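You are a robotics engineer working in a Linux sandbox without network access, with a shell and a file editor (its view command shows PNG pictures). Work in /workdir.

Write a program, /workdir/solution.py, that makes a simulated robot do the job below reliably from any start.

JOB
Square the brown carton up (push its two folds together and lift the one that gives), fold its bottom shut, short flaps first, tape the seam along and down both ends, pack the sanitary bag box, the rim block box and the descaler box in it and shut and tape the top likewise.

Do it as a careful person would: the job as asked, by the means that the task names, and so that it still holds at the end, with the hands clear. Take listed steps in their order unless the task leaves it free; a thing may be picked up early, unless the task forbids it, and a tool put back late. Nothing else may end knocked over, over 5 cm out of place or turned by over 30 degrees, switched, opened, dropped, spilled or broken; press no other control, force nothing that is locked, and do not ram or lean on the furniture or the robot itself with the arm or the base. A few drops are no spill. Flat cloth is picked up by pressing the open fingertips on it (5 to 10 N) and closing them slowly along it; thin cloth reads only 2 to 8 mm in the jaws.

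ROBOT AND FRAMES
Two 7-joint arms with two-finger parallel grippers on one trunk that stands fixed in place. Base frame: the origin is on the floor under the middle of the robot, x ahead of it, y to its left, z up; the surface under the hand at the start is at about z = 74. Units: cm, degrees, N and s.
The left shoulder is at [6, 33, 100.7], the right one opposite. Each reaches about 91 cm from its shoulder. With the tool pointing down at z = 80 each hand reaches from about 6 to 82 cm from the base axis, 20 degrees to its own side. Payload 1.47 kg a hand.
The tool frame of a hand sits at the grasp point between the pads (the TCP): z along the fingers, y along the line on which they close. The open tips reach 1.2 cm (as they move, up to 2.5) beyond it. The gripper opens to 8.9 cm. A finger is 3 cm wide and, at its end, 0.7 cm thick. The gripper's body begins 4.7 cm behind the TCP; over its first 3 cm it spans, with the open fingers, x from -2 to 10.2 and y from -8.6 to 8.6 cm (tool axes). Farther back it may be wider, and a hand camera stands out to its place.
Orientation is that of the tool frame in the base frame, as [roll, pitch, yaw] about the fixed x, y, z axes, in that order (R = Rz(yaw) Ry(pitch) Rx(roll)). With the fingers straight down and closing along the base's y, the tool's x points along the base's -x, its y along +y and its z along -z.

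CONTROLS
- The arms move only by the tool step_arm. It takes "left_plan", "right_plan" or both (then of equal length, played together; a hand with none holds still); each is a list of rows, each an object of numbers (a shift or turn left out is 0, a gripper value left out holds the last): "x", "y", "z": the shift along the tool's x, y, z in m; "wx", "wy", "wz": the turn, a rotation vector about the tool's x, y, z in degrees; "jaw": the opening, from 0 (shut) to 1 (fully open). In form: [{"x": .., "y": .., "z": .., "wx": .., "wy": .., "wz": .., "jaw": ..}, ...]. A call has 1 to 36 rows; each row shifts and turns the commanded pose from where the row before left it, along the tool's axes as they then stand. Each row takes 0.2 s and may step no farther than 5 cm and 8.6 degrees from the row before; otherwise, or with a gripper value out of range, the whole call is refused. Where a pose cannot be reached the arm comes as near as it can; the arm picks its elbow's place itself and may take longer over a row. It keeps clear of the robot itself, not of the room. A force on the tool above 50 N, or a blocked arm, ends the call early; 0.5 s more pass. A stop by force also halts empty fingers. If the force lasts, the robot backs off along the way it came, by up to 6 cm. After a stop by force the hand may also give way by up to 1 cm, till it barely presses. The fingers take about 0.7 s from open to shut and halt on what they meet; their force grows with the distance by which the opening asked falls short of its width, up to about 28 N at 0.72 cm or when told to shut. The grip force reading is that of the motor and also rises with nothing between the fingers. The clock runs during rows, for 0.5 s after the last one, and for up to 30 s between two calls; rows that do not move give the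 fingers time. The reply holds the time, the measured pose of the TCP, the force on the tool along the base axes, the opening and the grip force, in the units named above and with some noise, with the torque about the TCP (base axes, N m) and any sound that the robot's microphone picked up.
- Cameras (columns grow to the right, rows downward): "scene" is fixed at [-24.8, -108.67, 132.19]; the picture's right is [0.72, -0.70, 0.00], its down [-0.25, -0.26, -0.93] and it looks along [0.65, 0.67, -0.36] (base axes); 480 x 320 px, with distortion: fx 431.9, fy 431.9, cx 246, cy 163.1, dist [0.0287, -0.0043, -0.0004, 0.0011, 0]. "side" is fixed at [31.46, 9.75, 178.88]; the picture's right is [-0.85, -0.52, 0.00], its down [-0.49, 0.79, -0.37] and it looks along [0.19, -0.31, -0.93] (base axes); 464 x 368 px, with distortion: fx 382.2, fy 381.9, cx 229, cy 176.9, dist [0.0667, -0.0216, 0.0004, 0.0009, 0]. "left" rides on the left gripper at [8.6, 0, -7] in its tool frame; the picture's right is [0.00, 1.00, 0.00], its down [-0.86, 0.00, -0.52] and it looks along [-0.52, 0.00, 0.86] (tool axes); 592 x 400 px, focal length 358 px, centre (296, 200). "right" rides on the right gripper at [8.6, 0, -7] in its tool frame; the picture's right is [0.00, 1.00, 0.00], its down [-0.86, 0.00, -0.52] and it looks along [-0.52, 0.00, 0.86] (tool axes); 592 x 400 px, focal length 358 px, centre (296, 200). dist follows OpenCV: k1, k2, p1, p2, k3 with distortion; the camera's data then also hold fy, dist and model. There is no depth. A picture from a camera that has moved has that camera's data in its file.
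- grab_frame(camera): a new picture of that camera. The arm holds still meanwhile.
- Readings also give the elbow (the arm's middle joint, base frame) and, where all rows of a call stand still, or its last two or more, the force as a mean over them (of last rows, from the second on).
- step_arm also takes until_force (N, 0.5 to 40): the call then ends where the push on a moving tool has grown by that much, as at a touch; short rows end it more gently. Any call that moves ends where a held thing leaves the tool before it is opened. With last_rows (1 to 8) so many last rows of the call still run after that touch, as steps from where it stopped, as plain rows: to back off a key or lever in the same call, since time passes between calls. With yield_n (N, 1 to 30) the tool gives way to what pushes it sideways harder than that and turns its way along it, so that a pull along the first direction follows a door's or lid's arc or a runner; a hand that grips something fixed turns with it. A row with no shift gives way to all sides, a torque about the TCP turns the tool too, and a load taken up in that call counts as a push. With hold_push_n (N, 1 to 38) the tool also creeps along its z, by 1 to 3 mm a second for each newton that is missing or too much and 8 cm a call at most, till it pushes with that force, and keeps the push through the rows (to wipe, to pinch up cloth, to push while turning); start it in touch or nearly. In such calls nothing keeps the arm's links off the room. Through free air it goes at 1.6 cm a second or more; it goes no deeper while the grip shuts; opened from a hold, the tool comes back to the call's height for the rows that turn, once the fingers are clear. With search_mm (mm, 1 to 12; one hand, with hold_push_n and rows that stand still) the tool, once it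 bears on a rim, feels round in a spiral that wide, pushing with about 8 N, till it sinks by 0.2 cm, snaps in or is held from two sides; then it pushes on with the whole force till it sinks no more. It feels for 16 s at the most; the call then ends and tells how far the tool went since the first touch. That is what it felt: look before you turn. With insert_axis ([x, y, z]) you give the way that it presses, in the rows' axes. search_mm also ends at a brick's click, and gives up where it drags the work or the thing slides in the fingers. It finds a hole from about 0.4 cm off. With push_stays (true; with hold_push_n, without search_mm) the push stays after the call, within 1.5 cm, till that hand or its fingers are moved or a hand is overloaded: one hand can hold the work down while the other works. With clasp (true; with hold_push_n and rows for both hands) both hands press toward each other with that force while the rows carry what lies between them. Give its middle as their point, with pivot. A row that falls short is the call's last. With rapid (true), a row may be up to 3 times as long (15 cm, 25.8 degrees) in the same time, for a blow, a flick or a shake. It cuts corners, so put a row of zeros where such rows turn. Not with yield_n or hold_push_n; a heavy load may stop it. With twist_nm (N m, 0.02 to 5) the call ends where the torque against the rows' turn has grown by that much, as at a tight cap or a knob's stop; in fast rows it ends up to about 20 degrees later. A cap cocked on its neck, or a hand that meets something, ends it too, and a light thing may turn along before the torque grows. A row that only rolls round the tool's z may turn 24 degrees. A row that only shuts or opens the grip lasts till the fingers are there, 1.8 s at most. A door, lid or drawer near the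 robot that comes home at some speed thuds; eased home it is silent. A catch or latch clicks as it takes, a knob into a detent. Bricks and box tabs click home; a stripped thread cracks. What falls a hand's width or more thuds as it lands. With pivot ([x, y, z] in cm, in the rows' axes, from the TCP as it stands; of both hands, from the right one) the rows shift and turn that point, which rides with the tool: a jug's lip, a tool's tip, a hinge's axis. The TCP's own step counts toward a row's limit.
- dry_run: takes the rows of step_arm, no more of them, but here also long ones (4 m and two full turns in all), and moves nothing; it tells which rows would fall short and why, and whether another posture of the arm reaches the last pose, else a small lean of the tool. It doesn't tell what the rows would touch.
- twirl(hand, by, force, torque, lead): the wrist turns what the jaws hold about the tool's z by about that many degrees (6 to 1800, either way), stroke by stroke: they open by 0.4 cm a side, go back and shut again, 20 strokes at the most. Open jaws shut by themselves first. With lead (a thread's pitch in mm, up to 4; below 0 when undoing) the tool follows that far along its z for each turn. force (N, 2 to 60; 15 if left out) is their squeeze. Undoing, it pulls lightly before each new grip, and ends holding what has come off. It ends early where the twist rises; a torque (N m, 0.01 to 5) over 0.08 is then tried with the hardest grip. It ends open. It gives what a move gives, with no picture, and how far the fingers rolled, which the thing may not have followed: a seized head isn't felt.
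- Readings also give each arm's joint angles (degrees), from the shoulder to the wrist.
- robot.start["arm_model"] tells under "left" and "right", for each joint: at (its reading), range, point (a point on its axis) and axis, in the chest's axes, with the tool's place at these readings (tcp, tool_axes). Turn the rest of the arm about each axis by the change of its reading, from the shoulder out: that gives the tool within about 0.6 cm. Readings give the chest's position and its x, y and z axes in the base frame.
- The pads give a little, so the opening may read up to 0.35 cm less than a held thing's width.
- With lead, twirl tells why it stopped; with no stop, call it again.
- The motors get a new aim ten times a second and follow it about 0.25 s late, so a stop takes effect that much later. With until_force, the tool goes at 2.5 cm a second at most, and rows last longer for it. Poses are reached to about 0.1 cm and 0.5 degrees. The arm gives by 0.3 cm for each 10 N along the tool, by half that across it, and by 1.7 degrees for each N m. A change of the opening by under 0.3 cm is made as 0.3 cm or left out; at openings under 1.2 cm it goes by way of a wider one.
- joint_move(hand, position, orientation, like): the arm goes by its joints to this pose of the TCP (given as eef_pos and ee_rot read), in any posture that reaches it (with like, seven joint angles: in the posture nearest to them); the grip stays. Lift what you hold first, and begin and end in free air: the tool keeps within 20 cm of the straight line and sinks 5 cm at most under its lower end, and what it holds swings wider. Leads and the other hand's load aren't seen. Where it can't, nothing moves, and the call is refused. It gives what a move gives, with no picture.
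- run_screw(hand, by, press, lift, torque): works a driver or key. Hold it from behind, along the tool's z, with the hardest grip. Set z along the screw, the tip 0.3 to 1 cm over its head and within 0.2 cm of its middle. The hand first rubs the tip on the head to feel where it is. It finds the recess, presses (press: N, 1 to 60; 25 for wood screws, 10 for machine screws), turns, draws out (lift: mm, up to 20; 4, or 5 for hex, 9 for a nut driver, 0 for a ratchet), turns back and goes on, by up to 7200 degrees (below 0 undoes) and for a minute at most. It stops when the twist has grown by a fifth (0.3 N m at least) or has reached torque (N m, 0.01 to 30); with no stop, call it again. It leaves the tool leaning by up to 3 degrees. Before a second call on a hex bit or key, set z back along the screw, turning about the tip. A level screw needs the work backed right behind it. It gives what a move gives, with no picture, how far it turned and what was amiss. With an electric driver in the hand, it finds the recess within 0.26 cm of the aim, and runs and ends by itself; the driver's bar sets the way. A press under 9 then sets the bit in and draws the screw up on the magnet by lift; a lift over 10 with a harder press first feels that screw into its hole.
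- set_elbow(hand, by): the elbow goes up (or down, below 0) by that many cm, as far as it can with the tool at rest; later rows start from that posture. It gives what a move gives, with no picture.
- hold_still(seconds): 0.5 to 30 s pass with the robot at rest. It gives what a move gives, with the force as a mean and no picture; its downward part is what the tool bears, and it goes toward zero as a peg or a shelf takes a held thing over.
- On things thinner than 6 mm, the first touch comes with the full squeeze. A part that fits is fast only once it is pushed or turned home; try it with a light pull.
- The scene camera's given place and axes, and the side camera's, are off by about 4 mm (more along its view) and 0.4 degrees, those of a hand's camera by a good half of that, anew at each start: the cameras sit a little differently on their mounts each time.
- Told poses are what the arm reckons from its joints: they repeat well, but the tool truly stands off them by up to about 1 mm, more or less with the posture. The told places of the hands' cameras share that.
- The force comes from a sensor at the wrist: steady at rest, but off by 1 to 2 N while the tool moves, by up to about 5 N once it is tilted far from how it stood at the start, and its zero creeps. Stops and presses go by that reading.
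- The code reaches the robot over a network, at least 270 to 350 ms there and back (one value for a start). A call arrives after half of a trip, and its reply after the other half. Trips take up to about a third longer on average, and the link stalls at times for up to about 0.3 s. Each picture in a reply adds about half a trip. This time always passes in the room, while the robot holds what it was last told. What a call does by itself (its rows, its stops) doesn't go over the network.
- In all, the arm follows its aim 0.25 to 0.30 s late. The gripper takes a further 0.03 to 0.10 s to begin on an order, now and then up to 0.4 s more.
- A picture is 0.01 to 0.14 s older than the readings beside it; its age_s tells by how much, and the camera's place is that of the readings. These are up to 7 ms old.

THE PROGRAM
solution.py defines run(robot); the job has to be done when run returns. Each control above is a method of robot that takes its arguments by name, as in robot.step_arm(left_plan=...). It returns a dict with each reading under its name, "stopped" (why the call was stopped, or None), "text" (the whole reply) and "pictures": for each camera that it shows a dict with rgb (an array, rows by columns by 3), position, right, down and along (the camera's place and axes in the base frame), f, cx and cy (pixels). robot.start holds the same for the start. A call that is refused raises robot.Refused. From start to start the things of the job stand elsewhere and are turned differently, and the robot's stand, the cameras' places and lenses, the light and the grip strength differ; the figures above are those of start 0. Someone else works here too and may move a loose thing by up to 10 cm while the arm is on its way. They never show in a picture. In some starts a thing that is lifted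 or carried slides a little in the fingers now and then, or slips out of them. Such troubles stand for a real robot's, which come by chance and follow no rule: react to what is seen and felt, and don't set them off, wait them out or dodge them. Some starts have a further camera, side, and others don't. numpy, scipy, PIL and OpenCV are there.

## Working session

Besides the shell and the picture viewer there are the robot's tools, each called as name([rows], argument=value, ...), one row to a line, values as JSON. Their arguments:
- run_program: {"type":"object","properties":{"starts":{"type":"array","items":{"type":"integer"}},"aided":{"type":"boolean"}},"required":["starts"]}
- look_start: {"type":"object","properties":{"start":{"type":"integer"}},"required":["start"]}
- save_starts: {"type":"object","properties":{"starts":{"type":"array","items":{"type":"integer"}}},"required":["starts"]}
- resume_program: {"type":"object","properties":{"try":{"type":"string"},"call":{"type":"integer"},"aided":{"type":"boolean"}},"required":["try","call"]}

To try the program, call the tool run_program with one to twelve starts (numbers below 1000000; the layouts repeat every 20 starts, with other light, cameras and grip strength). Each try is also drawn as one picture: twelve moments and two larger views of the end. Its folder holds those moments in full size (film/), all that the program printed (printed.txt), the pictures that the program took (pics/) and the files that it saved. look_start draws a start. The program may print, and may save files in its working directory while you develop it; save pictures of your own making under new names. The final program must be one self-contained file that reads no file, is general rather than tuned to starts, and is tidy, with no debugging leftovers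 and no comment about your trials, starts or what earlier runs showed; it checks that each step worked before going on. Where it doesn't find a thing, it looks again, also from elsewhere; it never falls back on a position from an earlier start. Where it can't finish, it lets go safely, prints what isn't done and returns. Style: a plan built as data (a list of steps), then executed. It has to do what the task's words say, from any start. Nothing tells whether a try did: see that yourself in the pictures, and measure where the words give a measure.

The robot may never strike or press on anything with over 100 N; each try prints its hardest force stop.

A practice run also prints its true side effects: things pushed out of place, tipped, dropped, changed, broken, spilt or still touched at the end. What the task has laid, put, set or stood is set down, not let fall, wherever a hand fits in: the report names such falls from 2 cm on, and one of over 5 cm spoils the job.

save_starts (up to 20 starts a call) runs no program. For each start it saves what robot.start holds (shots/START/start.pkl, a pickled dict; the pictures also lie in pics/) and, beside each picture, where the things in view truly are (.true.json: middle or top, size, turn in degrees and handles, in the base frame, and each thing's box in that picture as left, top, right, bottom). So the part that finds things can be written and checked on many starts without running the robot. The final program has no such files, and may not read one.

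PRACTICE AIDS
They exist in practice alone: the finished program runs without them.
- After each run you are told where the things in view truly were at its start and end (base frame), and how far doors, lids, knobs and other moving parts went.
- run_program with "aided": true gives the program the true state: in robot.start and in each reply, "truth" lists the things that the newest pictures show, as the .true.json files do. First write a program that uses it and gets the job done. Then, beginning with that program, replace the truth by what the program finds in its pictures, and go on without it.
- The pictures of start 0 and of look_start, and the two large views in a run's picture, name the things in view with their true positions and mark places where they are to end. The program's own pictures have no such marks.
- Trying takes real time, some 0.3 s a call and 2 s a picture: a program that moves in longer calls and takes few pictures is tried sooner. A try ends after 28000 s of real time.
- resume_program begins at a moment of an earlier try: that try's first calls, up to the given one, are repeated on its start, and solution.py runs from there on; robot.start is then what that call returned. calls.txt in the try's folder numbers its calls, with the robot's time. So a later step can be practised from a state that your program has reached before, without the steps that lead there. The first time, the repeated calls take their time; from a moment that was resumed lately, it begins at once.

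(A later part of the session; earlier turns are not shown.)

```bash
cd /workdir && cat things.py vis.py
```

```text
# ---------------------------------------------------------------- the things

CORNERS = np.array([(x, y, z) for x in (0, 1) for y in (0, 1) for z in (0, 1)], float)
CIRCLE = np.array([heading(a) for a in range(0, 360, 12)])


def block(low, high):
    return vec(*low) + CORNERS * (vec(*high) - vec(*low))


def cylinder(top, radius, depth):
    return np.vstack([top + radius * CIRCLE, top + radius * CIRCLE - depth * UP])


# The tape gun's axes run from its handle to its roller, to its left, and up as it lies.
ROLLER, HUB, GUN_HEIGHT = vec(14.15, -5.05, 0), vec(3.65, 0.8, 2.4), 2.9
HANDLE = block((-15.2, -2.8, -1.45), (-2.3, -0.7, 1.45))
GUN = {'red': [HANDLE, cylinder(HUB, 3.75, 0)], 'gun': [HANDLE, cylinder(HUB, 5.45, 4.8)]}
GUN_GRASP = vec(-5.2, -1.75, 0.3), axes(turn((0, 1, 0), -44) @ -UP, vec(1, 0, 0))
FLAT_SIZE = vec(41.2, 27.2, 1.2)


class Solid:
    """A rigid thing: its shape (convex bodies by colour, in its own axes) at some place."""

    stance = 'flat'

    def __init__(self, shape, middle, frame, size=None):
        self.shape, self.middle, self.frame, self.size = shape, middle, frame, size
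        self.e, self.yaw = frame[:, 0], bearing(frame[:, 0])

    @classmethod
    def box(cls, colour, size, foot, yaw):
        size = vec(*size)
        return cls({colour: [block(-size / 2, size / 2)]}, foot + size[2] / 2 * UP, turn(UP, yaw), size)

    def point(self, local):
        return self.middle + local @ self.frame.T

    def bodies(self):
        return {colour: [self.point(body) for body in bodies] for colour, bodies in self.shape.items()}

    def placed(self, middle, frame):
        return Solid(self.shape, middle, frame, self.size)

    def hand_at(self, grasp, jaw=None):
        """The hand's pose for a grasp that is given in the thing's own axes."""
        return self.point(grasp[0]), self.frame @ grasp[1], jaw

    def grasp_of(self, pose):
        return (pose[0] - self.middle) @ self.frame, self.frame.T @ pose[1]

    def refit(self, views, loose=1.0):
        """The thing as the views show it, slid and turned on its foot."""
        return fit(views, lambda x, y, a: self.placed(self.middle + vec(x, y, 0), turn(UP, a) @ self.frame),
                   (0, 0, 0), loose * vec(1.5, 1.5, 8))


def flat_carton(x, y, yaw):
    """The carton while it lies flat; e runs from its left fold to its right one."""
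    return Solid.box('brown', FLAT_SIZE, vec(x, y, TABLE), yaw)


class Carton:
    """The opened carton, 'lying' on its front wall, 'standing' on its open top flaps or 'upright' on its shut
    bottom. e runs along the front wall, angle is that between it and the left wall, and flaps tells how far
    the near, right, far and left flap of the upper end are folded in."""

    def __init__(self, stance, x, y, yaw, angle=90.0, flaps=(0, 0, 0, 0)):
        self.stance, self.yaw, self.angle, self.flaps = stance, yaw, angle, vec(*flaps)
        c, s = cos_sin(angle)
        height = {'lying': (BOARD + SHORT * s) / 2, 'standing': REACH, 'upright': HALF_WALL + BOARD / 2}[stance]
        self.middle, self.e, self.near = vec(x, y, TABLE + height), heading(yaw), heading(yaw - 90)
        self.n, self.up = (UP, self.near) if stance == 'lying' else (-self.near, UP)
        self.side = c * self.e + s * self.n

    def point(self, along, across, height=0.0):
        """along and across run from -1 to 1 between the walls; height is toward the upper end, in cm."""
        return self.middle + along * LONG / 2 * self.e + across * SHORT / 2 * self.side + height * self.up

    def rim(self, along, across, height):
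        """A point over the upper end of the walls, in cm along e and toward the robot."""
        return self.middle + along * self.e + across * self.near + (HALF_WALL + height) * UP

    def local(self, points):
        """Points in cm along e and toward the robot, from the carton's middle."""
        return (points - self.middle) @ np.array([self.e, self.near]).T

    def bodies(self):
        corners = np.array([self.point(1.014 * a, 1.02 * b) for a, b in ((-1, -1), (1, -1), (1, 1), (-1, 1), (-1, -1))])
        c, s = cos_sin(self.angle)
        slant = s * self.e - c * self.n
        foot = -(HALF_WALL + BOARD / 2 if self.stance == 'upright' else REACH) * self.up
        bodies = [corners + foot] if self.stance == 'upright' else []
        for i, out in enumerate((-self.n, slant, self.n, -slant)):
            c, s = cos_sin(self.flaps[i])
            hinge = corners[i:i + 2] + (HALF_WALL - BOARD * (i % 2)) * self.up
            edge = 0.985 * hinge + 0.015 * hinge[::-1] + FLAP * (c * self.up - s * out)
            bodies += [np.vstack([hinge, corners[i:i + 2] + foot]), np.vstack([hinge, edge])]
        return {'brown': bodies}

    def folded(self, *flaps):
        return Carton(self.stance, *self.middle[:2], self.yaw, self.angle, flaps)

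    def refit(self, views, loose=1.0):
        """The carton as the views show it."""
        spread = loose * vec(1.5, 1.5, 4, 8, *[3 if self.stance == 'lying' else 8] * 4)
        return fit(views, lambda x, y, yaw, angle, *flaps: Carton(self.stance, x, y, yaw, angle, flaps),
                   (*self.middle[:2], self.yaw, self.angle, *self.flaps), spread)


# ---------------------------------------------------------------- seeing

# Each colour's range of hue, and the tint from which on it counts where it is pale and where it is deep.
COLOURS = {'brown': (25, 73, 0.14, 0.18), 'red': (-8, 30, 0.2, 0.5), 'gun': (-8, 73, 0.42, 0.45),
           'pink': (-70, -8, 0.11, 0.4), 'green': (120, 200, 0.12, 0.4), 'blue': (200, 262, 0.2, 0.4)}

# The fingers, the gripper with its camera, and the wrist, in the tool's axes.
HAND_SHAPE = [block((-2, -5, -4), (2, 5, 2.6)), block((-6, -8, -12), (11.5, 8, -3)), block((-6, -6, -30), (6, 6, -12))]


def table_grey(rgb):
    """The colour that a camera gives to the grey table."""
    pixels = rgb.reshape(-1, 3) + 1.0
    high, low = pixels.max(1), pixels.min(1)
    grey = pixels[(low > 0.7 * high) & (low > 70) & (high < 250)]
    return np.median(grey / grey.mean(1, keepdims=True), 0)


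class View:
    """A hand camera's picture, with each pixel's hue and tint against the table's grey."""

    def __init__(self, picture, grey):
        self.place, self.focus = vec(*picture['position']), picture['f']
        self.frame = np.array([picture['right'], picture['down'], picture['along']], float)
        self.centre = vec(picture['cx'] - 0.5, picture['cy'] - 0.5)
        red, green, blue = cv2.split(cv2.GaussianBlur(picture['rgb'] / grey, (0, 0), 0.8) + 3)
        warm, yellow = np.log(red / green), np.log(green / blue)
        self.hue, self.tint = wrap(np.degrees(np.arctan2(yellow, warm)) - 100) + 100, np.hypot(warm, yellow)
        self.known = (np.maximum(np.maximum(red, green), blue) > 45).astype(np.uint8)
        self.maps = {}
        self.rgb = picture['rgb']  #D

    def remounted(self, error):
        """The view from a camera that sits off by error: cm along and degrees about its axes."""
        view = copy.copy(self)
        view.place = self.place + error[:3] @ self.frame
        view.frame = cv2.Rodrigues(np.radians(error[3:]))[0] @ self.frame
        return view

    def project(self, points):
        local = (points - self.place) @ self.frame.T
        return self.centre + self.focus * local[..., :2] / np.maximum(local[..., 2:], 1.0)

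    def ground(self, pixels, height):
        """Where the rays through the pixels meet the level of that height over the table."""
        rays = np.c_[(pixels - self.centre) / self.focus, np.ones(len(pixels))] @ self.frame
        return self.place + rays * (TABLE + height - self.place[2]) / rays[:, 2:]

    def holds(self, point, margin):
        column, row = self.project(point)
        return margin < column < self.known.shape[1] - margin and margin < row < self.known.shape[0] - margin

    def outline(self, bodies):
        """The pixels that convex bodies, each given by its corners, cover."""
        mask = np.zeros_like(self.known)
        for corners in bodies:
            cv2.fillConvexPoly(mask, cv2.convexHull((self.project(corners) * 16).astype(np.int32)), 1, shift=4)
        return mask

    def hide(self, bodies):
        ahead = [body for body in bodies if ((body - self.place) @ self.frame[2]).max() > 1]
        self.known[self.outline(ahead) > 0] = 0

    def evidence(self, colour):
        """From 1 where a pixel has the colour to -1 where it has not; 0 where it tells nothing."""
        if colour not in self.maps:
            first, last, pale, deep = COLOURS[colour]
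            tint = self.tint * ((self.hue > first) & (self.hue < last))
            edge = np.clip(0.5 * cv2.dilate(tint, np.ones((7, 7))), pale, deep)
            self.maps[colour] = (np.clip(2 * (tint / edge - 1), -1, 1) * self.known).astype(np.float32)
        return self.maps[colour]

    def colour(self, points):
        """The mean colour at those points, as a vector whose direction is the hue and whose length is the tint."""
        columns, rows = np.clip(np.round(self.project(points)), 0, vec(*self.known.shape[::-1]) - 1).astype(int).T
        return np.mean(self.tint[rows, columns] * cos_sin(self.hue[rows, columns]), 1)

    def patch(self, colour, height):
        """The colour's largest patch, as points at that height over the table."""
        mask = cv2.morphologyEx((self.evidence(colour) > 0).astype(np.uint8), cv2.MORPH_CLOSE, np.ones((5, 5)))
        count, labels, stats, _ = cv2.connectedComponentsWithStats(cv2.erode(mask, np.ones((3, 3))))
        if count < 2 or stats[1:, 4].max() < 150:
            return np.zeros((0, 3))
        return self.ground(np.argwhere(labels == 1 + stats[1:, 4].argmax())[:, ::-1], height)


def support(views, thing):
    """How much the views speak for the thing being as it is given."""
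    return sum(cv2.sumElems(cv2.copyTo(view.evidence(colour), view.outline(bodies)))[0]
               for colour, bodies in thing.bodies().items() for view in views)


def agreement(views, thing):
    """The share of the thing's outline that is filled with its colour, less what spills out around it."""
    area = miss = 0
    for colour, bodies in thing.bodies().items():
        for view in views:
            inside, evidence = view.outline(bodies), view.evidence(colour)
            around = cv2.dilate(inside, np.ones((21, 21))) > inside
            filled = cv2.morphologyEx(evidence, cv2.MORPH_CLOSE, np.ones((9, 9)))
            area += np.count_nonzero(inside & view.known)
            miss += np.count_nonzero(filled[inside > 0] < 0) + np.count_nonzero(evidence[around] > 0)
    return 1 - miss / area if area > 300 else 0.0


def fit(views, make, guess, spread):
    """The thing make(*values) that the views support best, sought around a guess."""
    guess, spread = vec(*guess), vec(*spread)
    random, mean, scatter = np.random.default_rng(0), np.zeros(len(guess)), np.eye(len(guess))
    for _ in range(12 + 5 * len(guess)):
        tries = random.multivariate_normal(mean, scatter, 32)
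        scores = [support(views, make(*guess + spread * t)) - 10 * t @ t for t in tries]
        best = tries[np.argsort(scores)[-8:]]
        scatter = 0.6 * scatter + 0.4 * (best - mean).T @ (best - mean) / len(best)
        mean = best.mean(0)
    thing = make(*guess + spread * mean)
    thing.agreement = agreement(views, thing)
    return thing


def best_of(things):
    return max(things, key=lambda thing: thing.agreement, default=None)


def largest_patch(views, colour, height):
    """The middle and the long axis's heading of the colour's largest patch, or None."""
    points = max((view.patch(colour, height) for view in views), key=len)
    if not len(points):
        return None
    middle = points.mean(0)
    return middle, bearing(np.linalg.eigh(np.cov((points - middle)[:, :2].T))[1][:, 1])


def spot_good(views, name, floor=0.0):
    """One of the goods, on whichever of its long faces it lies, or None."""
    colour, (length, width, height) = GOODS[name][:2]
    patch = largest_patch(views, colour, floor + height / 2)
    if not patch:
        return None
    wide, tall = (Solid.box(colour, size, at_height(patch[0], floor), patch[1]).refit(views, 1.5)
                  for size in ((length, width, height), (length, height, width)))
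    good = tall if tall.agreement > wide.agreement + 0.04 else wide
    return good if good.agreement > 0.6 else None


def spot_gun(views):
    """The tape gun as it lies on the table, or None."""
    patch = largest_patch(views, 'red', 2 * GUN_HEIGHT)
    if not patch:
        return None
    guns = []
    for yaw in (0, 45, -45, 90, -90):
        for part in (HUB, HANDLE.mean(0)):
            frame = turn(UP, yaw)
            guns.append(Solid(GUN, at_height(patch[0] - frame @ part, GUN_HEIGHT), frame).refit(views, 1.5))
            if guns[-1].agreement > 0.8:
                return guns[-1]
    gun = best_of(guns)
    return gun if gun.agreement > 0.65 else None


def spot_carton(views, expected, stances):
    """The carton as it is expected, else wherever it is in one of the stances; or None."""
    found = [expected.refit(views)] if expected else []
    patch = largest_patch(views, 'brown', 4)
    if patch and not (found and found[0].agreement > 0.9):
        x, y = patch[0][:2]
        flaps = getattr(expected, 'flaps', (0, 0, 0, 0))
        if expected and expected.stance in ('standing', 'upright'):
            found += [expected.folded(near, short, far, short).refit(views, 1.5).refit(views)
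                      for near, short, far in ((0, 0, 0), (0, 65, 0), (35, 70, 0), (55, 80, 55), (90, 90, 90))]
        for stance in stances:
            for yaw in (240, 270, 300):
                guess = (flat_carton(x, y, yaw) if stance == 'flat' else
                         Carton(stance, x, y, yaw, 50) if stance == 'lying' else Carton(stance, x, y, yaw, 80, flaps))
                found.append(guess.refit(views, 2.5).refit(views))
    carton = best_of(found)
    return carton if carton and carton.agreement > 0.8 else None


class Eyes:
    """The two hand cameras."""

    def __init__(self, robot, arms):
        self.robot, self.arms = robot, arms
        self.grey, self.error, self.views = {}, {h: np.zeros(6) for h in HANDS}, []

    def look(self, hand):
        picture = self.robot.grab_frame(camera=hand)['pictures'][hand]
        if hand not in self.grey:
            self.grey[hand] = table_grey(picture['rgb'])
        view = View(picture, self.grey[hand]).remounted(self.error[hand])
        other = HANDS[hand == 'left']
        place, frame, _ = self.arms.pose(other)
        parts = [place + part @ frame.T for part in HAND_SHAPE]
        elbow = vec(*self.arms.reply[other + '_elbow']) + block((-6, -6, -6), (6, 6, 6))
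        view.hide(parts + [np.vstack([parts[-1][::2], elbow])])
        return view

    def look_from(self, **poses):
        for h, pose in poses.items():
            self.arms.swing(h, pose)
        self.arms.grip(**{h: 1 for h in poses})
        return [self.look(h) for h in poses]

    def seek(self, name, spot, point, hands=HANDS, aside=30):
        """What spot finds in views from high up on either side of a point, and from elsewhere if need be."""
        for ahead, wider, height in ((0, 0, 53), (-7, -10, 60), (5, 9, 50)):
            poses = {}
            for h in hands:
                y = np.clip(point[1] + aside + wider, -12, 32) if h == 'left' else np.clip(point[1] - aside - wider, -62, -27)
                place = vec(np.clip(point[0], 44, 54) + ahead, y, TABLE + height)
                poses[h] = camera_pose(place, at_height(point, 9) - place, vec(-1, 0, 0))
            self.views = self.look_from(**poses)
            thing = spot(self.views)
            if thing:
                return thing
        raise Trouble(f'the {name} is not to be seen')

    def calibrate(self, hand, views, things):
        """Finds how the camera sits off from how the same things appear in views with the hand turned."""
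        marks = [HUB if thing.shape is GUN else thing.size * UP / 2 for thing in things]
        sightings = []
        for view in views:
            for i, thing in enumerate(things):
                seen = thing.refit([view], 0.5)
                if seen.agreement > 0.75 and view.holds(seen.point(marks[i]), 35):
                    sightings.append((view, i, view.project(seen.point(marks[i]))))

        def misses(values):
            points = [t.point(m) + vec(*d, 0) for t, m, d in zip(things, marks, values[6:].reshape(-1, 2))]
            pixels = [(view.remounted(values[:6]).project(points[i]) - pixel) / 0.7 for view, i, pixel in sightings]
            return np.concatenate([values[:6] / 0.25, values[6:] / 10, *pixels])

        error = least_squares(misses, np.zeros(6 + 2 * len(things)), loss='soft_l1').x[:6]
        print('cal', hand, len(sightings), error.round(2), np.abs(misses(least_squares(misses, np.zeros(6 + 2 * len(things)), loss='soft_l1').x)[6:]).max().round(1))  #D
        if np.abs(error).max() < 1:
            self.error[hand] = self.error[hand] + error
            return [view.remounted(error) for view in views]
        return views

    def in_hand(self, hand, thing, grasp):
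        """How a thing, taken with that grasp, sits in the fingers now; None if it is not there."""
        view = self.look(hand)
        pose = place, tool, _ = self.arms.pose(hand)
        frame = tool @ grasp[1].T

        def make(x, y, z, pitch):
            swung = turn(tool[:, 1], pitch) @ frame
            return thing.placed(place + tool @ vec(x, y, z) - swung @ grasp[0], swung)

        held = fit([view], make, (0, 0, 0, 0), (0.7, 0.15, 0.7, 4))
        self.held = held  #D
        point, frame = held.grasp_of(pose)
        between_pads = point - frame[:, 1] * ((point - grasp[0]) @ frame[:, 1])
        return (between_pads, frame) if held.agreement > 0.7 else None
```

```bash
cd /workdir && sed -n 1,380p steps.py
```

```text
# ---------------------------------------------------------------- the job

class Job:
    """The robot, and where the things were last seen."""

    def __init__(self, robot):
        self.arms = Arms(robot, robot.start['arm_model'])
        self.eyes = Eyes(robot, self.arms)
        self.box = self.gun = self.gun_place = self.best_spot = self.spot = None
        # While the hands have something: the grasp of the tape gun, the pose at which a small box was taken,
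        # and how far apart hands that clasp the carton are free of it.
        self.gun_grasp = self.taken_at = self.clasp = None
        self.goods, self.lifted = {}, set()

    def see_carton(self, expected=None, hands=HANDS):
        """Looks where and how the carton is."""
        expected = expected or self.box
        stances = ('flat', 'lying', 'standing') + (('upright',) if expected and expected.stance in ('standing', 'upright') else ())
        point = expected.middle if expected else vec(45, -20, TABLE)
        self.box = self.eyes.seek('carton', lambda views: spot_carton(views, expected, stances), point, hands)
        self.saw()  #D
        return self.box

    def see_good(self, name):
        point = self.goods[name].middle if name in self.goods else vec(46, 10, TABLE)
        self.goods[name] = self.eyes.seek(name, lambda views: spot_good(views, name), point, ['left'], 0)
        return self.goods[name]

    def see_gun(self):
        point = self.gun.middle if self.gun else vec(48, -50, TABLE)
        self.gun = self.eyes.seek('tape gun', spot_gun, point, ['right'], 0)
        return self.gun

    def let_go(self):
        """Sets down what the hands carry, frees them and lifts them clear."""
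        arms, carried = self.arms, set(self.arms.laden)
        arms.laden.clear()
        arms.wait()
        arms.aim = {h: arms.pose(h) for h in HANDS}
        grasp, taken_at, clasp = self.gun_grasp, self.taken_at, self.clasp
        self.gun_grasp = self.taken_at = self.clasp = None
        if grasp and arms.opening('right') > 1.2:
            arms.go(step=1.5, right=raised(arms.aim['right'], 28))
            lay_gun_down(self, grasp)
        elif taken_at and arms.reply['left_grasp_force'] > 3:
            arms.go(step=3, left=[raised(pose, 26) for pose in (arms.aim['left'], taken_at)])
            arms.go(touch=4, left=taken_at)
        elif clasp:
            left, right = (arms.aim[h][0] for h in HANDS)
            arms.go(touch=3, **{h: shifted(arms.aim[h], -max(0, min(left[2], right[2]) - TABLE - 8) * UP) for h in HANDS})
            apart = heading(bearing(left - right)) * max(0, clasp - np.linalg.norm(left - right)) / 2
            arms.go(step=1, left=shifted(arms.aim['left'], apart), right=shifted(arms.aim['right'], -apart))
        elif carried and not grasp and not taken_at:
            arms.go(touch=3, **{h: shifted(arms.aim[h], -5 * UP) for h in carried})
        arms.grip(**{h: np.clip((arms.opening(h) + 0.8) / 8.9, 0.3, 1) for h in HANDS})
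        back = {h: shifted(arms.aim[h], -3 * arms.aim[h][1][:, 2]) for h in HANDS}
        with contextlib.suppress(OutOfReach):
            arms.go(step=2, **{h: [pose, raised(pose, 36)] for h, pose in back.items()})


def check(condition, trouble):
    if not condition:
        raise Trouble(trouble)


def survey(job):
    """Finds the things, and from views with the hands turned three ways, how the cameras sit."""
    eyes = job.eyes
    places = {'left': vec(46, 10, TABLE), 'right': vec(50, -46, TABLE)}
    outward = {'left': heading(90), 'right': heading(270)}
    turned = eyes.look_from(**{h: camera_pose(places[h] + 48 * UP, -UP, outward[h]) for h in HANDS})
    ahead = eyes.look_from(**{h: camera_pose(places[h] + 56 * UP, -UP, vec(-1, 0, 0)) for h in HANDS})
    job.goods = {name: spot_good([turned[0], ahead[0]], name) or job.see_good(name) for name in GOODS}
    job.gun = spot_gun([turned[1], ahead[1]]) or job.see_gun()
    flat = spot_carton(turned + ahead, None, ['flat']) or job.see_carton()
    marks = {'left': np.mean([good.middle for good in job.goods.values()], 0), 'right': job.gun.point(HUB)}
    near = eyes.look_from(**{h: (at_height(marks[h] + 2 * outward[h], 23), axes(-UP, outward[h]), 1) for h in HANDS})
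    left = eyes.calibrate('left', [turned[0], ahead[0], near[0]], list(job.goods.values()))
    right = eyes.calibrate('right', [turned[1], ahead[1], near[1]], [job.gun])
    job.goods = {name: good.refit(left, 0.5) for name, good in job.goods.items()}
    job.gun, job.box = job.gun.refit(right, 0.5), flat.refit(left + right, 0.5)
    job.best_spot = np.clip(job.box.middle[0] + 3.5, WORK_SPOT[0] - 2.5, WORK_SPOT[0]), WORK_SPOT[1]
    job.saw(left + right, True)  #D


# ---------------------------------------------------------------- squaring up

def room_around(job, places, length, width):
    """How far the goods and the tape gun are from a rectangle of that size at each of the places (x, y, yaw)."""
    bodies = [body for thing in (*job.goods.values(), job.gun) for part in thing.bodies().values() for body in part]
    points = np.vstack([np.linspace(body, np.roll(body, k, 0), 7).reshape(-1, 3) for body in bodies for k in (2, 4)])
    points = np.vstack([points, job.gun.point(ROLLER + 1.5 * CIRCLE)])
    dx, dy, (c, s) = points[:, 0] - places[:, :1], points[:, 1] - places[:, 1:2], cos_sin(places[:, 2:])
    return np.maximum(np.abs(c * dx + s * dy) - length / 2, np.abs(c * dy - s * dx) - width / 2).min(1)


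def place_grid(*values):
    return np.column_stack([axis.ravel() for axis in np.meshgrid(*values)])


def flat_place(job):
    """A place close by, within easy reach, at which the hands fit in at both folds."""
    start = vec(*job.box.middle[:2], job.box.yaw % 360)
    places = place_grid(start[0] + np.arange(-6, 3.1), start[1] + np.arange(-8, 8.1, 0.5), np.arange(258, 279, 5.0))
    room = np.minimum(room_around(job, places, 41.6, 27.2), room_around(job, places, 50, 9))
    on_way = np.min([room_around(job, start + k * (places - start), 41.6, 27.2) for k in (0.25, 0.5, 0.75)], 0)
    cost = 10 * np.maximum(0, 2 - room) + 30 * np.maximum(0, 0.8 - on_way) + np.abs(places - (*job.best_spot, 268)) @ (0.5, 0.15, 0.1)
    return places[cost.argmin()]


def free_place(job, yaws, length, width):
    """The place nearest to the work spot at which a rectangle of that size is clear of the other things."""
    places = place_grid(np.arange(40, 47.1, 0.5), np.arange(-32, -9.9, 0.5), [0])
    room = np.min([room_around(job, places + (0, 0, yaw), length, width) for yaw in yaws], 0)
    cost = 10 * np.maximum(0, 2 - room) + np.abs(places[:, :2] - job.best_spot) @ (2, 1)
    return at_height(places[cost.argmin()], 0)


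def make_room(job):
    """Slides the flat carton under both hands' fingertips to where there is room at its folds."""
    def hands(x, y, yaw, height):
        return [side_hand(vec(x, y, TABLE + height) + s * 11 * heading(yaw), s * heading(yaw + 30 * s), 0) for s in (-1, 1)]

    if job.box.stance != 'flat':
        return
    arms, start, end = job.arms, (*job.box.middle[:2], job.box.yaw % 360), flat_place(job)
    print('drag', vec(*start), end, room_around(job, end[None], 41.6, 27.2), room_around(job, end[None], 50, 9))  #D
    if np.abs(end - start) @ (1, 1, 0.3) > 1.5:
        arms.travel(**dict(zip(HANDS, hands(*start, 14))))
        arms.go(**both([hands(*start, 2.5)]))
        arms.go(step=0.5, **both([hands(*start, 0.55)]))
        job.note('pressed')  #D
        arms.go(step=1.0, swing=3, **both([hands(*k, 0.55) for k in between([start, end], 6)]))
        arms.go(step=2.0, **both([hands(*end, 8)]))
    flat = job.see_carton(flat_carton(*end))
    check(flat.stance == 'flat' and np.abs(vec(*flat.middle[:2], flat.yaw % 360) - end) @ (1, 1, 0.3) < 3,
          'the flat carton did not come to its place')


def push_folds(job):
    """Pushes the folds together, lifts the left one, and lets the opened carton down on its front wall."""
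    if job.box.stance != 'flat':
        return
    arms, e = job.arms, job.box.e
    apex = at_height(job.box.middle, 0) + (LONG - SHORT) / 2 * e

    def hands(front, right, squeeze, lean, lift=0.0, below=2.6):
        """The fingertips below the folds, when the front and the right wall rise at those angles."""
        (cf, sf), (cr, sr) = cos_sin(front), cos_sin(right)
        skin = BOARD * max(sf, sr) - squeeze
        return (side_hand(apex - (24 * cf + skin) * e + max(0.2 + lift, 24 * sf - below) * UP, -e, lean),
                side_hand(apex + (17 * cr + skin) * e + max(0.2, 17 * sr - below) * UP, e, lean))

    arms.travel(**dict(zip(HANDS, [shifted(pose, 14 * UP, 0.55) for pose in hands(0, 0, -1, 0)])))
    arms.go(**both([[shifted(pose, 6 * UP) for pose in hands(0, 0, -1, 0)]]))
    check(not arms.go(touch=8, **both([hands(0, 0, -1, 0)])), 'a hand met something beside a fold')
    job.clasp = 46
    arms.go(step=0.5, **both([hands(0, 0, 0.5, 0)]))
    job.note('touch')  #D
    arms.go(step=0.4, **both([hands(0, 0, 0.6, 0, 2), hands(0, 0, 1.6, 0, 2)]))
    job.note('crack')  #D
    opening = [(5, 0, 1.5, 0, 2, 0.5), (11, 8, 1.0, 0, 2, 0.6), (20, 20, 0.45, 5, 2, 0.8), (32, 37, 0.3, 13, 2, 1.4),
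               (48, 60, 0.2, 16, 2, 2.6)]
    laying = [(48, 60, 0.2, 16), (32, 58, 0.2, 14), (16, 54, 0.2, 10), (5, 50, 0, 5), (0, 42, -0.5, 3), (0, 25, -1, 3)]
    arms.go(**both([hands(*k) for k in between(opening, 8)]))
    job.note('open')  #D
    arms.wait(3)
    arms.go(**both([hands(*k) for k in between(laying, 7)]))
    job.clasp = None
    arms.go(**{h: shifted(arms.aim[h], 20 * UP) for h in HANDS})
    box = job.see_carton(Carton('lying', *(apex - 6 * e)[:2], job.box.yaw, 45))
    check(box.stance != 'flat' and box.angle > 25, 'the carton did not open')


def stand_up(job):
    """Takes the lying carton by the upper flap that faces the robot and stands it on its far end."""
    def hand(pitch, point, jaw):
        c, s = cos_sin(wrap(box.yaw - 232))
        return point, axes(c * turn(e, -pitch) @ -box.near + s * e, e), jaw

    arms, box, e = job.arms, job.box, job.box.e
    if box.stance != 'lying':
        return
    foot = free_place(job, [box.yaw], LONG + SHORT * cos_sin(box.angle)[0], SHORT) - 3 * heading(0)
    edge = box.point(0, 1, REACH - 0.6)
    grasp = hand(12, edge - np.clip(-24 - edge[1], 3.5, 7.5) * e, 0.7)
    way = []
    for k in np.linspace(0, 1, 16)[1:]:
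        height = np.interp(k, [0, 0.15, 0.5, 0.75, 1], [box.middle[2] - TABLE, 11, 15.5, 16.5, 15.5])
        centre = at_height(box.middle + (foot - box.middle) * k, height)
        way.append(hand(12 + 93 * k, centre + turn(e, -90 * k) @ (grasp[0] - box.middle), 0))
    before = shifted(grasp, -6.5 * grasp[1][:, 2], 0.7)
    aside = shifted(before, min(0, grasp[0][1] + 19) * e, 0.7)
    arms.swing('left', shifted(aside, 14 * UP), [aside, before, grasp, *way])
    arms.go(left=[shifted(aside, 2 * UP, 0.7), before])
    arms.go(step=1.5, left=grasp)
    arms.grip(left=0)
    job.note('pinched')  #D
    check(arms.opening('left') > 0.15, 'the fingers missed the flap')
    arms.laden.add('left')
    arms.go(step=2.5, swing=5, left=way)
    job.note('turned')  #D
    arms.go(step=0.6, swing=4, left=hand(92, way[-1][0] - 1.7 * UP, 0))
    arms.laden.clear()
    arms.grip(left=0.6)
    arms.go(left=shifted(arms.aim['left'], 6 * UP - 4 * arms.aim['left'][1][:, 2]))
    box = job.see_carton(Carton('standing', *(foot + 1.5 * (e + box.near))[:2], box.yaw, box.angle + 10))
    check(box.stance == 'standing', 'the carton does not stand')


def square_up(job):
    """Holds the standing carton by its short flaps, works its creases past square and sets it down square."""
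    def hands(x, y, yaw, angle, height, jaw=None):
        frame = axes(-UP, heading(yaw + angle))
        return [(vec(x, y, TABLE + height) + s * LONG / 2 * heading(yaw), frame, jaw) for s in (-1, 1)]

    arms, box = job.arms, job.box
    job.spot = free_place(job, SEAM_YAW + np.arange(0, 31, 10), LONG + 1, SHORT + 2)
    start = (*box.middle[:2], box.yaw % 360, box.angle)
    end = (*job.spot[:2], SEAM_YAW)
    past = 135 if box.angle < 90 else 55
    arms.travel(**dict(zip(HANDS, hands(*start, 33, 0.6))))
    arms.go(step=2, **both([hands(*start, 25.4)]))
    arms.grip(left=0, right=0)
    job.note('pinch')  #D
    check(min(map(arms.opening, HANDS)) > 0.15, 'the fingers missed a short flap')
    arms.laden.update(HANDS)
    keys = [(*start, 25.4), (*start, 26.4), (*start[:3], past, 26.4)]
    arms.go(swing=5, **both([hands(*k) for k in between(keys, 12)]))
    arms.wait(1)
    job.note('over')  #D
    arms.go(swing=5, **both([hands(*k) for k in between([keys[-1], (*start[:3], 90, 26.4), (*end, 90, 26.4)], 7)]))
    arms.go(step=0.5, **both([hands(*end, 90, 25.35)]))
    arms.laden.clear()
    arms.grip(left=0.5, right=0.5)
    arms.go(**both([hands(*end, 90, 33)]))
    box = job.see_carton(Carton('standing', *end))
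    check(box.stance == 'standing' and abs(box.angle - 90) < 6, 'the carton is not square')


# ---------------------------------------------------------------- shutting and taping

def on_flap(hinge, out, angle, radius):
    """A point on a flap's outer face, when it is folded in by that angle."""
    c, s = cos_sin(angle)
    return hinge + radius * (c * UP - s * out) + 0.2 * (c * out + s * UP)


def fold_hand(hinge, out, angle, lean=15):
    """A shut hand, nearly upright, that holds a flap at that angle."""
    if angle <= 90 - lean:
        return side_hand(on_flap(hinge, out, angle, 7.3), out, lean, jaw=0)
    pose = side_hand(on_flap(hinge, out, angle, 4.3), out, lean, jaw=0)
    return shifted(pose, -3 * pose[1][:, 0], 0)


def seam_hand(box, along, across, height):
    """The left hand, reaching in low from the robot's side to press on the shut flaps."""
    return low_hand(box.rim(along, across, height), box.near, 66)


def fold_short_flaps(job):
    """Folds both short flaps in past level, so that they stay nearly shut."""
    def hands(angle, lift=0.0):
        return [shifted(fold_hand(box.rim(s * LONG / 2, 0, -BOARD), s * box.e, angle), lift * UP, 0) for s in (-1, 1)]

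    arms, box = job.arms, job.box
    if max(box.flaps[::2]) > 20:
        return
    start = min(0, *box.flaps[1::2]) - 20
    arms.travel(**dict(zip(HANDS, hands(start, 7))))
    arms.go(step=2, **both([hands(a) for a in np.linspace(start, 122, 21)]))
    job.note('creased')  #D
    arms.wait(6)
    arms.go(step=2, **both([hands(a) for a in np.linspace(122, 66, 9)] + [hands(60, 10)]))
    box = job.see_carton(box.folded(box.flaps[0], 65, box.flaps[2], 65))
    check(min(box.flaps[1::2]) > 35, 'a short flap stands up')


def fold_long_flaps(job):
    """The right hand keeps both short flaps down till the left has turned the near long flap over them.
    Then it folds the far one, and the left hand takes over both at the seam."""
    arms, box = job.arms, job.box
    e, near = box.e, box.near
    near_rest, far_rest = max(box.flaps[0], 0.6 * box.flaps[0]), box.flaps[2]

    def keeper(height, back=0.0):
        return low_hand(box.rim(-5.3 + back, -2.8, height), e, 66)

    def pincher(angle, back=0.0, jaw=None):
        up = turn(e, -angle) @ UP
        return box.rim(-11.6 - back, SHORT / 2, 0) + 6.8 * up, axes(e, up), jaw

    def far_hand(angle, lift=0.0):
        return shifted(fold_hand(box.rim(-5, -SHORT / 2, 0), -near, angle), lift * UP, 0)

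    def near_hand(angle, lift=0.0):
        return low_hand(on_flap(box.rim(6, SHORT / 2, 0), near, angle, 7.5) + lift * UP, near, 66)

    creased = min(near_rest, far_rest) > 35
    if not creased:
        arms.swing('left', shifted(pincher(near_rest, 8), 14 * UP), [pincher(a) for a in np.linspace(near_rest, 60, 6)])
        arms.travel(left=shifted(pincher(near_rest, 6), 5 * UP, 0.6), right=keeper(14))
        job.q()  #D
        arms.go(step=2, left=[pincher(near_rest, 5), pincher(near_rest)], right=keeper(3.5 if near_rest < 45 else 14))
        arms.grip(left=0)
        check(arms.opening('left') > 0.15, 'the fingers missed the near flap')
        if near_rest < 45:
            arms.go(step=0.8, right=keeper(-1.8))
            job.note('kept')  #D
            arms.go(swing=5, left=[pincher(a) for a in np.linspace(near_rest, 45, 10)])
            job.note('45')  #D
            arms.go(step=1.5, right=[keeper(2, 1), keeper(4, 4), keeper(8, 7), keeper(14, 9)])
        arms.go(swing=5, left=[pincher(a) for a in np.linspace(max(45, near_rest), 60, 4)])
    start = min(far_rest, 60) - 20
    arms.travel(right=far_hand(start, 4.5))
    angles = [*np.linspace(start, 45, 10), *np.linspace(50, 90, 6)]
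    arms.go(step=1.8, right=[far_hand(a) for a in angles] + [far_hand(90, -0.8)])
    job.note('far 90')  #D
    if not creased:
        arms.grip(left=0.3)
        arms.go(step=2, left=[pincher(55, 4), shifted(pincher(50, 7), 8 * UP)])
    arms.swing('left', low_hand(box.rim(-16, 20, 20), near, 0))
    arms.swing('left', near_hand(10, 12))
    arms.go(left=near_hand(10, 4))
    job.q()  #D
    arms.go(step=1.5, left=[near_hand(a) for a in np.linspace(10, 85, 10)])
    arms.go(step=0.8, left=[seam_hand(box, *k) for k in ((8, 0.2, 0.6), (8, -0.8, 0.6), (8, -0.8, -1.1))])
    job.note('held')  #D
    arms.go(step=2, right=far_hand(90, 12))
    above = job.eyes.look_from(right=camera_pose(at_height(box.rim(0, -3, 0), 54), -UP, vec(-1, 0, 0)))
    shut = box.folded(90, 90, 90, 90)
    check(min(job.see_carton(shut, ['right']).flaps[::2]) > 75, 'a long flap stands up')
    job.box = shut.refit(above)
    job.saw(above)  #D


def close_in(job, hand, thing, pose_over, spot, lifts, onward):
    """Comes down over a thing by stages and looks at each, in case it has been moved."""
    arms = job.arms
    for _ in range(3):
        arms.swing(hand, pose_over(thing, lifts[0]), [pose_over(thing, lift) for lift in (0, 23)] + onward)
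        for lift in lifts:
            arms.go(**{hand: pose_over(thing, lift)})
            before, thing = thing, spot([job.eyes.look(hand)])
            check(thing, 'a thing is no longer where it was')
            if np.linalg.norm(thing.middle - before.middle) > 1.5 or abs(wrap(thing.yaw - before.yaw, 180)) > 12:
                break
        else:
            return thing
        arms.go(**{hand: shifted(arms.aim[hand], (lifts[0] - lift) * UP)})
    raise Trouble('a thing does not stay in its place')


def over_gun(gun, grasp, lift, jaw=None):
    return shifted(gun.hand_at(grasp), lift * UP, jaw)


def lift_gun(job, onward):
    arms = job.arms
    gun = job.gun = close_in(job, 'right', job.gun, lambda gun, lift: over_gun(gun, GUN_GRASP, lift, 0.55),
                             spot_gun, (17,), onward)
    job.saw_thing('red tape gun', gun)  #D
    job.gun_place = job.gun_place or gun
    arms.go(step=2.5, right=over_gun(gun, GUN_GRASP, 5))
    arms.go(step=2, right=gun.hand_at(GUN_GRASP))
    arms.grip(right=0)
    check(1.5 < arms.opening('right') < 2.8, 'the fingers missed the handle')
    job.gun_grasp = GUN_GRASP
    arms.laden.add('right')
    arms.go(step=1.5, right=over_gun(gun, GUN_GRASP, 5))
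    arms.go(step=3, right=over_gun(gun, GUN_GRASP, 24))


def take_gun(job):
    """Takes the tape gun by its handle, and looks how it sits in the hand."""
    ready = rolling(job, GUN_GRASP, -2, 6, 25, -4)
    job.see_gun()
```

```bash
cd /workdir && sed -n 381,720p steps.py
```

```text
    lift_gun(job, [ready, rolling(job, GUN_GRASP, -15, -6, 6)])
    job.arms.go(step=3, swing=5, right=ready)
    grasp = job.eyes.in_hand('right', job.gun, GUN_GRASP)
    job.inhand(grasp)  #D
    check(grasp, 'the tape gun does not sit right in the hand')
    job.gun_grasp = grasp


def rolling(job, grasp, along, height, tilt, across=0.0):
    """The hand's pose with the roller there over the carton, and the handle tilted from upright along the seam."""
    side = -job.box.near
    ahead = turn(side, tilt) @ -UP
    frame = np.column_stack([ahead, np.cross(side, ahead), side])
    return job.gun.placed(job.box.rim(along, across, height) - frame @ ROLLER, frame).hand_at(grasp)


class Roller:
    """Leads the tape gun's roller through keys (along, height, tilt), set off by what it has felt of the carton."""

    def __init__(self, job):
        self.job, self.arms = job, job.arms
        self.offset, self.key, self.idle = np.zeros(3), None, None

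    def move(self, *keys, step=0.7):
        self.key = keys[-1]
        self.arms.go(step=step, swing=4, right=[rolling(self.job, self.job.gun_grasp, *key + self.offset) for key in keys])
        self.job.roller(self.key, self.offset)  #D

    def bear(self, outward, force, stiffness):
        """Moves in or out, so as to press on the face with that force."""
        felt = (self.arms.force('right') - self.idle) @ np.array([self.job.box.e, UP]).T @ outward
        self.offset[:2] += np.clip((felt - force) / stiffness, -0.8, 0.8) * vec(*outward)
        check(np.abs(self.offset).max() < 1.5, 'the roller does not bear on the carton')
        self.move(self.key)

    def cut(self, *keys):
        """Tilts the blade in till the tape snaps."""
        for key in keys:
            self.move(key)
            if 'snap' in self.arms.sounds:
                return

    def leave(self):
        along, height, tilt = (self.key + self.offset).tolist()
        along, self.offset = along + 3.5 * np.sign(along) * (height < 0), np.zeros(3)
        self.move((along, height + 0.3, tilt), (along, 3.5, max(tilt, 25)), step=1.5)


def tape_seam(job):
    """Rolls the tape up the far end, along the seam and down the near end, and cuts it there."""
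    arms, box, roller = job.arms, job.box, Roller(job)
    try:
        roller.move((-15, 3, 25), (-17, 0, 18), (-15.5, -4.9, 6), step=2.5)
        roller.idle = arms.force('right')
        job.q(); job.f0 = arms.force('right')  #D
        roller.move((-13.6, -4.9, 6), (-12, -4.9, 6))
        roller.bear((-1, 0), 7.5, 4.5)
        roller.move((-12, -3, 8), (-12, -0.4, 8))
        roller.move((-13.2, 1, 13), (-13, 2.3, 18), (-11.6, 2.3, 18), (-11.6, 0.9, 18))
        roller.bear((0, 1), 10, 17)
        for along in (-6.5, -1):
            roller.move((along, 0.9, 15))
            roller.bear((0, 1), 10, 18)
        arms.go(step=1.2, left=[seam_hand(box, *k) for k in ((8, -0.6, 1.6), (4, 5.5, 1.6), (4, 5.5, -1.1))])
        for key, stiffness in (((4, 0.85, 24), 15), ((8, 0.65, 36), 10), ((11.8, 0.4, 45), 8)):
            roller.move(key)
            roller.bear((0, 1), 9, stiffness)
        roller.move((13.2, 0.7, 52), (14.2, 0.4, 58), (14, -0.6, 60), (12.2, -0.6, 60))
        roller.bear((1, 0), 8, 8)
        roller.move((12.2, -2.5, 60), (12.2, -4.3, 60))
        roller.cut((12.2, -4.3, 50), (12.4, -4.3, 42), (12.7, -4.3, 36), (13, -4.3, 31))
    finally:
        roller.leave()
    arms.go(step=2, left=seam_hand(box, 4, 9, 7))


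def lay_gun_down(job, grasp):
    arms, gun = job.arms, job.gun_place
    grasp = job.eyes.in_hand('right', gun, grasp) or grasp
    job.inhand(grasp)  #D
    arms.go(step=3, swing=5, right=over_gun(gun, grasp, 20))
    arms.go(step=3, right=over_gun(gun, grasp, 3))
    arms.go(step=0.5, right=gun.hand_at(grasp))
    job.note('gun down')  #D
    arms.laden.discard('right')
    job.gun, job.gun_grasp = gun, None
    arms.grip(right=0.5)
    arms.go(step=2, right=over_gun(gun, grasp, 20))


def put_gun_back(job):
    """Lays the tape gun where it was found, and fetches it there if it lies elsewhere."""
    if job.gun_grasp:
        lay_gun_down(job, job.gun_grasp)
    for again in (True, False):
        gun = job.see_gun()
        job.saw_thing('red tape gun', gun)  #D
        if np.linalg.norm(gun.middle - job.gun_place.middle) < 3 and abs(wrap(gun.yaw - job.gun_place.yaw)) < 18:
            return
        check(again, 'the tape gun does not lie in its place')
        lift_gun(job, [])
        lay_gun_down(job, job.gun_grasp)


def check_seam(job):
    """Looks whether the flaps stay shut, and whether the tape's colour shows along the seam and down both ends."""
    box = job.box
    places = {'left': box.rim(-31, 8, 22), 'right': box.rim(31, -14, 22)}
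    ends = job.eyes.look_from(**{h: camera_pose(p, box.rim(0, 0, -7) - p, vec(-1, 0, 0)) for h, p in places.items()})
    box = job.see_carton(box.folded(90, 90, 90, 90))
    check(min(box.flaps[::2]) > 78, 'the flaps do not stay shut')
    job.dump('ends', ends, box)  #D
    stretches = [(ends + job.eyes.views, [(s + ds, 0.2) for ds in (-1, 0, 1)]) for s in range(-10, 11, 4)]
    stretches += [([view], [(s * 12.35, -z) for z in (1.5, 2.5, 3.5)]) for view, s in zip(ends, (-1, 1))]
    for views, spots in stretches:
        on, beside = (np.array([box.rim(s, side * t, z) for s, z in spots for side in (-1, 1)]) for t in (1, 4.5))
        contrast = max(np.linalg.norm(view.colour(on) - view.colour(beside)) for view in views)
        print('  tape', spots[1], round(contrast, 2))  #D
        check(contrast > 0.08, 'the tape does not run all along the seam and down both ends')


# ---------------------------------------------------------------- turning over and packing

def turn_over(job):
    """Clasps the carton by its end walls and rolls it over, rocking on the fingertips as it goes."""
    def hands(x, y, height, yaw, spin, lean, gap):
        e, (c, s) = heading(yaw), cos_sin(lean)
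        up = turn(e, spin) @ UP
        poses = []
        for out in (-e, e):
            frame = axes(-c * up - s * out, c * out - s * up)
            touch = vec(x, y, TABLE + height) + (LONG / 2 + BOARD / 2 + gap) * out + (0.5 if lean <= 90 else -2.5) * up
            poses.append((touch - frame @ vec(-1.5 if lean <= 90 else 1.5, 0, tip_length(0.8)), frame, 0.8))
        return poses

    def clearing(spin):
        c, s = cos_sin(spin)
        return max((REACH * c if c > 0 else -(HALF_WALL + 0.3) * c) + (SHORT / 2 + 0.2) * s + 1.5, 6 + 8.7 * s)

    arms, box, squeeze, level = job.arms, job.box, -0.7, 260
    if box.stance == 'upright':
        return
    x, y, start, spot, rest = *box.middle[:2], box.yaw % 360, job.spot[:2], HALF_WALL + 0.3
    arms.travel(**dict(zip(HANDS, hands(x, y, REACH + 12, start, 0, 35, 4))))
    arms.go(step=3, **both([hands(x, y, REACH, start, 0, 35, gap) for gap in (3, 0.8)]))
    job.clasp = 36
    arms.go(step=0.4, **both([hands(x, y, REACH, start, 0, 35, squeeze)]))
    job.note('clasped')  #D
    keys = [(x, y, REACH, start, 0, 35, squeeze), (x, y, REACH + 1.5, start, 0, 35, squeeze),
            (*spot, REACH + 1.5, level, 0, 50, squeeze)]
    arms.go(step=1.5, swing=5, **both([hands(*k) for k in between(keys, 5)]))
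    for part in np.split(np.linspace(5, 180, 36), 2):
        arms.go(step=2, swing=6, **both([hands(*spot, clearing(a), level, a, 50 + a * 68 / 180, squeeze) for a in part]))
        job.note('spin'); job.q()  #D
    keys = [(*spot, rest + 1.5, level, 180, 118, squeeze), (*spot, rest + 1.5, SEAM_YAW, 180, 126, squeeze)]
    arms.go(step=2, swing=4, **both([hands(*k) for k in between(keys, 5)]))
    arms.go(step=0.4, **both([hands(*spot, rest - 0.2, SEAM_YAW, 180, 126, gap) for gap in (squeeze, 0.6)]))
    job.clasp = None
    arms.go(step=3, **both([hands(*spot, rest + lift, SEAM_YAW, 180, 126, 3) for lift in (1, 18)]))
    check(job.see_carton(Carton('upright', *spot, SEAM_YAW)).stance == 'upright', 'the carton is not turned over')


def spread_long_flaps(job):
    """Bends the long flaps outward, to make room for the hand."""
    def hands(angle, lift=0.0):
        (c, s), poses = cos_sin(angle), []
        for out in (box.near, -box.near):
            inner = box.rim(0, 0, lift) + SHORT / 2 * out + 6.5 * (c * UP + s * out) + 0.3 * (s * UP - c * out)
            pose = side_hand(inner, out, 12, jaw=0)
            poses.append(shifted(pose, -3 * pose[1][:, 0], 0))
        return poses

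    arms, box = job.arms, job.box
    arms.travel(**dict(zip(HANDS, hands(-12, 8))))
    job.q()  #D
    arms.go(step=1.5, **both([hands(a) for a in np.linspace(-12, 52, 9)]))
    job.note('spread')  #D
    arms.wait(2)
    arms.go(step=2, **both([hands(a) for a in (40, 25, 10)] + [hands(10, 10)]))
    box = job.see_carton(box.folded(-25, 0, -25, 0))
    check(max(box.flaps[::2]) < -14, 'the long flaps are still in the way')


def packing_hand(tip, way, jaw=None):
    """The left hand with its fingertips at tip, leaning so that camera and wrist fit between the long walls."""
    c, s = cos_sin(14)
    frame = axes(s * way - c * UP, way)
    return tip - 2.3 * frame[:, 2], frame, jaw


def pick_up(job, name):
    """Takes a small box by its width."""
    def over(good, lift, jaw=None):
        way = heading(wrap(good.yaw + 30, 180) - 30)
        return packing_hand(at_height(good.middle, max(0.9, good.size[2] - 2.8) + lift), way, jaw)

    arms = job.arms
    good = close_in(job, 'left', job.see_good(name), lambda good, lift: over(good, lift, (good.size[1] + 1.8) / 8.9),
                    lambda views: spot_good(views, name), (22, 7), [packing_hand(job.box.rim(0, 0, 13), -job.box.near)])
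    job.saw_thing(name, good)  #D
    job.goods[name], pose = good, over(good, 0)
    check(not arms.go(touch=5, left=[over(good, 5), pose]), f'the fingers met something at the {name}')
    arms.grip(left=(good.size[1] - 0.45) / 8.9)
    print('  grip', arms.reply['left_grasp_force'], arms.opening('left'))  #D
    check(arms.reply['left_grasp_force'] > 4, f'the fingers missed the {name}')
    job.taken_at = pose
    job.lifted.add(name)
    arms.laden.add('left')
    arms.go(step=3, left=over(good, 23))
    return good.grasp_of(pose)


def inside(box, along, height, across=0.3, jaw=None):
    """The left hand with its fingertips at that height over the carton's floor."""
    return packing_hand(at_height(box.rim(along, across, 0), FLOOR + height), -box.near, jaw)


def packed(job, name, along):
    """Looks down into the carton, and tells whether that box lies in it."""
    job.arms.travel(left=inside(job.box, along, 23, jaw=1))
    good = spot_good([job.eyes.look('left')], name, FLOOR)
    if not good or np.any(np.abs(job.box.local(good.middle)) > (LONG / 2, SHORT / 2)):
        return False
    job.saw_thing(name, good); print('  in box', job.box.local(good.middle), round(wrap(good.yaw - job.box.yaw - 90, 180)))  #D
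    job.goods[name] = good
    return True


def put_in(job, name):
    """Sets a small box down crosswise in the carton."""
    arms, box, entry = job.arms, job.box, GOODS[name][2]
    if name in job.lifted and packed(job, name, entry):
        return
    grasp = pick_up(job, name)
    good = job.goods[name]
    _, width, height = good.size
    depth = max(0.9, height - 2.8)
    arms.travel(left=inside(box, entry, 23))
    seen = job.eyes.in_hand('left', good, grasp)
    job.inhand(seen, grasp, name)  #D
    check(seen, f'the {name} does not sit right in the hand')
    across = 0.3 + np.clip((grasp[1].T @ (grasp[0] - seen[0]))[0], -0.8, 0.8)
    arms.go(step=2.5, left=[inside(box, entry, lift, across) for lift in (21, depth + 11)])
    arms.go(touch=5, left=inside(box, entry, depth - 0.1, across))
    job.note('down')  #D
    check(arms.pose('left')[0][2] < inside(box, entry, depth + 1.6)[0][2], f'the {name} does not go down into the carton')
    arms.laden.clear()
    job.taken_at = None
    arms.grip(left=(width + 0.9) / 8.9)
    arms.go(step=2.5, left=[inside(box, entry, lift) for lift in (height + 1.5, 21)])
    check(packed(job, name, entry), f'the {name} is not in the carton')


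def push_aside(job, name):
    """Pushes a packed box to its end of the carton, to make room for the next."""
    arms, box, good, final = job.arms, job.box, job.goods[name], GOODS[name][3]
    sense, half = np.sign(final), good.size[1] / 2
    start, end = box.local(good.middle)[0] - sense * (half + 2.2), final - sense * (half + 0.8)
    if sense * box.local(good.middle)[0] > 6.4:
        return
    check(abs(start) < 4.5, f'the hand does not fit in beside the {name}')
    arms.go(step=2.5, left=[inside(box, start, 21, jaw=0), inside(box, start, good.size[2] + 1.5)])
    check(not arms.go(touch=5, left=inside(box, start, 1.1)), f'the fingers met something beside the {name}')
    arms.go(step=0.8, left=inside(box, end, 1.1))
    job.note('pushed')  #D
    arms.go(step=2.5, left=[inside(box, end - sense, lift) for lift in (3, 21)])
    check(packed(job, name, final / 2) and sense * box.local(job.goods[name].middle)[0] > 6.4,
          f'the {name} is still in the way')


# ---------------------------------------------------------------- the plan

# After a step has failed, the work is taken up again so many steps back, from the state that is then seen.
Step = namedtuple('Step', 'name action back arguments', defaults=(0, ()))
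TRIES = 3


def closing(end):
    return [Step(f'fold the short {end} flaps in', fold_short_flaps),
            Step(f'fold the long {end} flaps shut', fold_long_flaps, 1),
            Step(f'take the tape gun for the {end}', take_gun, 2),
            Step(f'tape the {end} seam', tape_seam, 3),
            Step(f'put the tape gun back after the {end}', put_gun_back),
            Step(f'check the {end} seam', check_seam, 5)]


def packing(name):
    aside = [Step(f'push the {name} aside', push_aside, 1, (name,))] if GOODS[name][3] else []
    return [Step(f'pack the {name}', put_in, 0, (name,))] + aside


PLAN = [Step('find the things', survey),
        Step('make room at the folds', make_room),
        Step('push the folds together and lift the one that gives', push_folds, 1),
        Step('stand the carton up', stand_up, 2),
        Step('square the carton', square_up, 3),
        *closing('bottom'),
        Step('turn the carton over', turn_over),
        Step('spread the long flaps', spread_long_flaps),
        *[step for name in GOODS for step in packing(name)],
        *closing('top')]


def attempt(job, what, action, *arguments):
    """Tells whether the action went through."""
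    job.begin(what)  #D
    try:
        action(job, *arguments)
    except (Trouble, job.arms.robot.Refused) as trouble:
        print(f'Could not {what}: {trouble}.')
        job.failed()  #D
        return False
    job.save()  #D
    return True


def execute(job, plan):
    failures, index, lost = Counter(), 0, False
    while index < len(plan):
        step = plan[index]
        if (not lost or attempt(job, 'see the carton', Job.see_carton)) and attempt(job, step.name, step.action, *step.arguments):
            index, lost = index + 1, False
            continue
        failures[step.name] += 1
        free = attempt(job, 'let go', Job.let_go) or attempt(job, 'let go', Job.let_go)
        if not free or failures[step.name] == TRIES:
            print('Not done: ' + '; '.join(left.name for left in plan[index - step.back:]) + '.')
            return
        index, lost = index - step.back, index > 0
    print('The carton is packed, shut and taped.')
```

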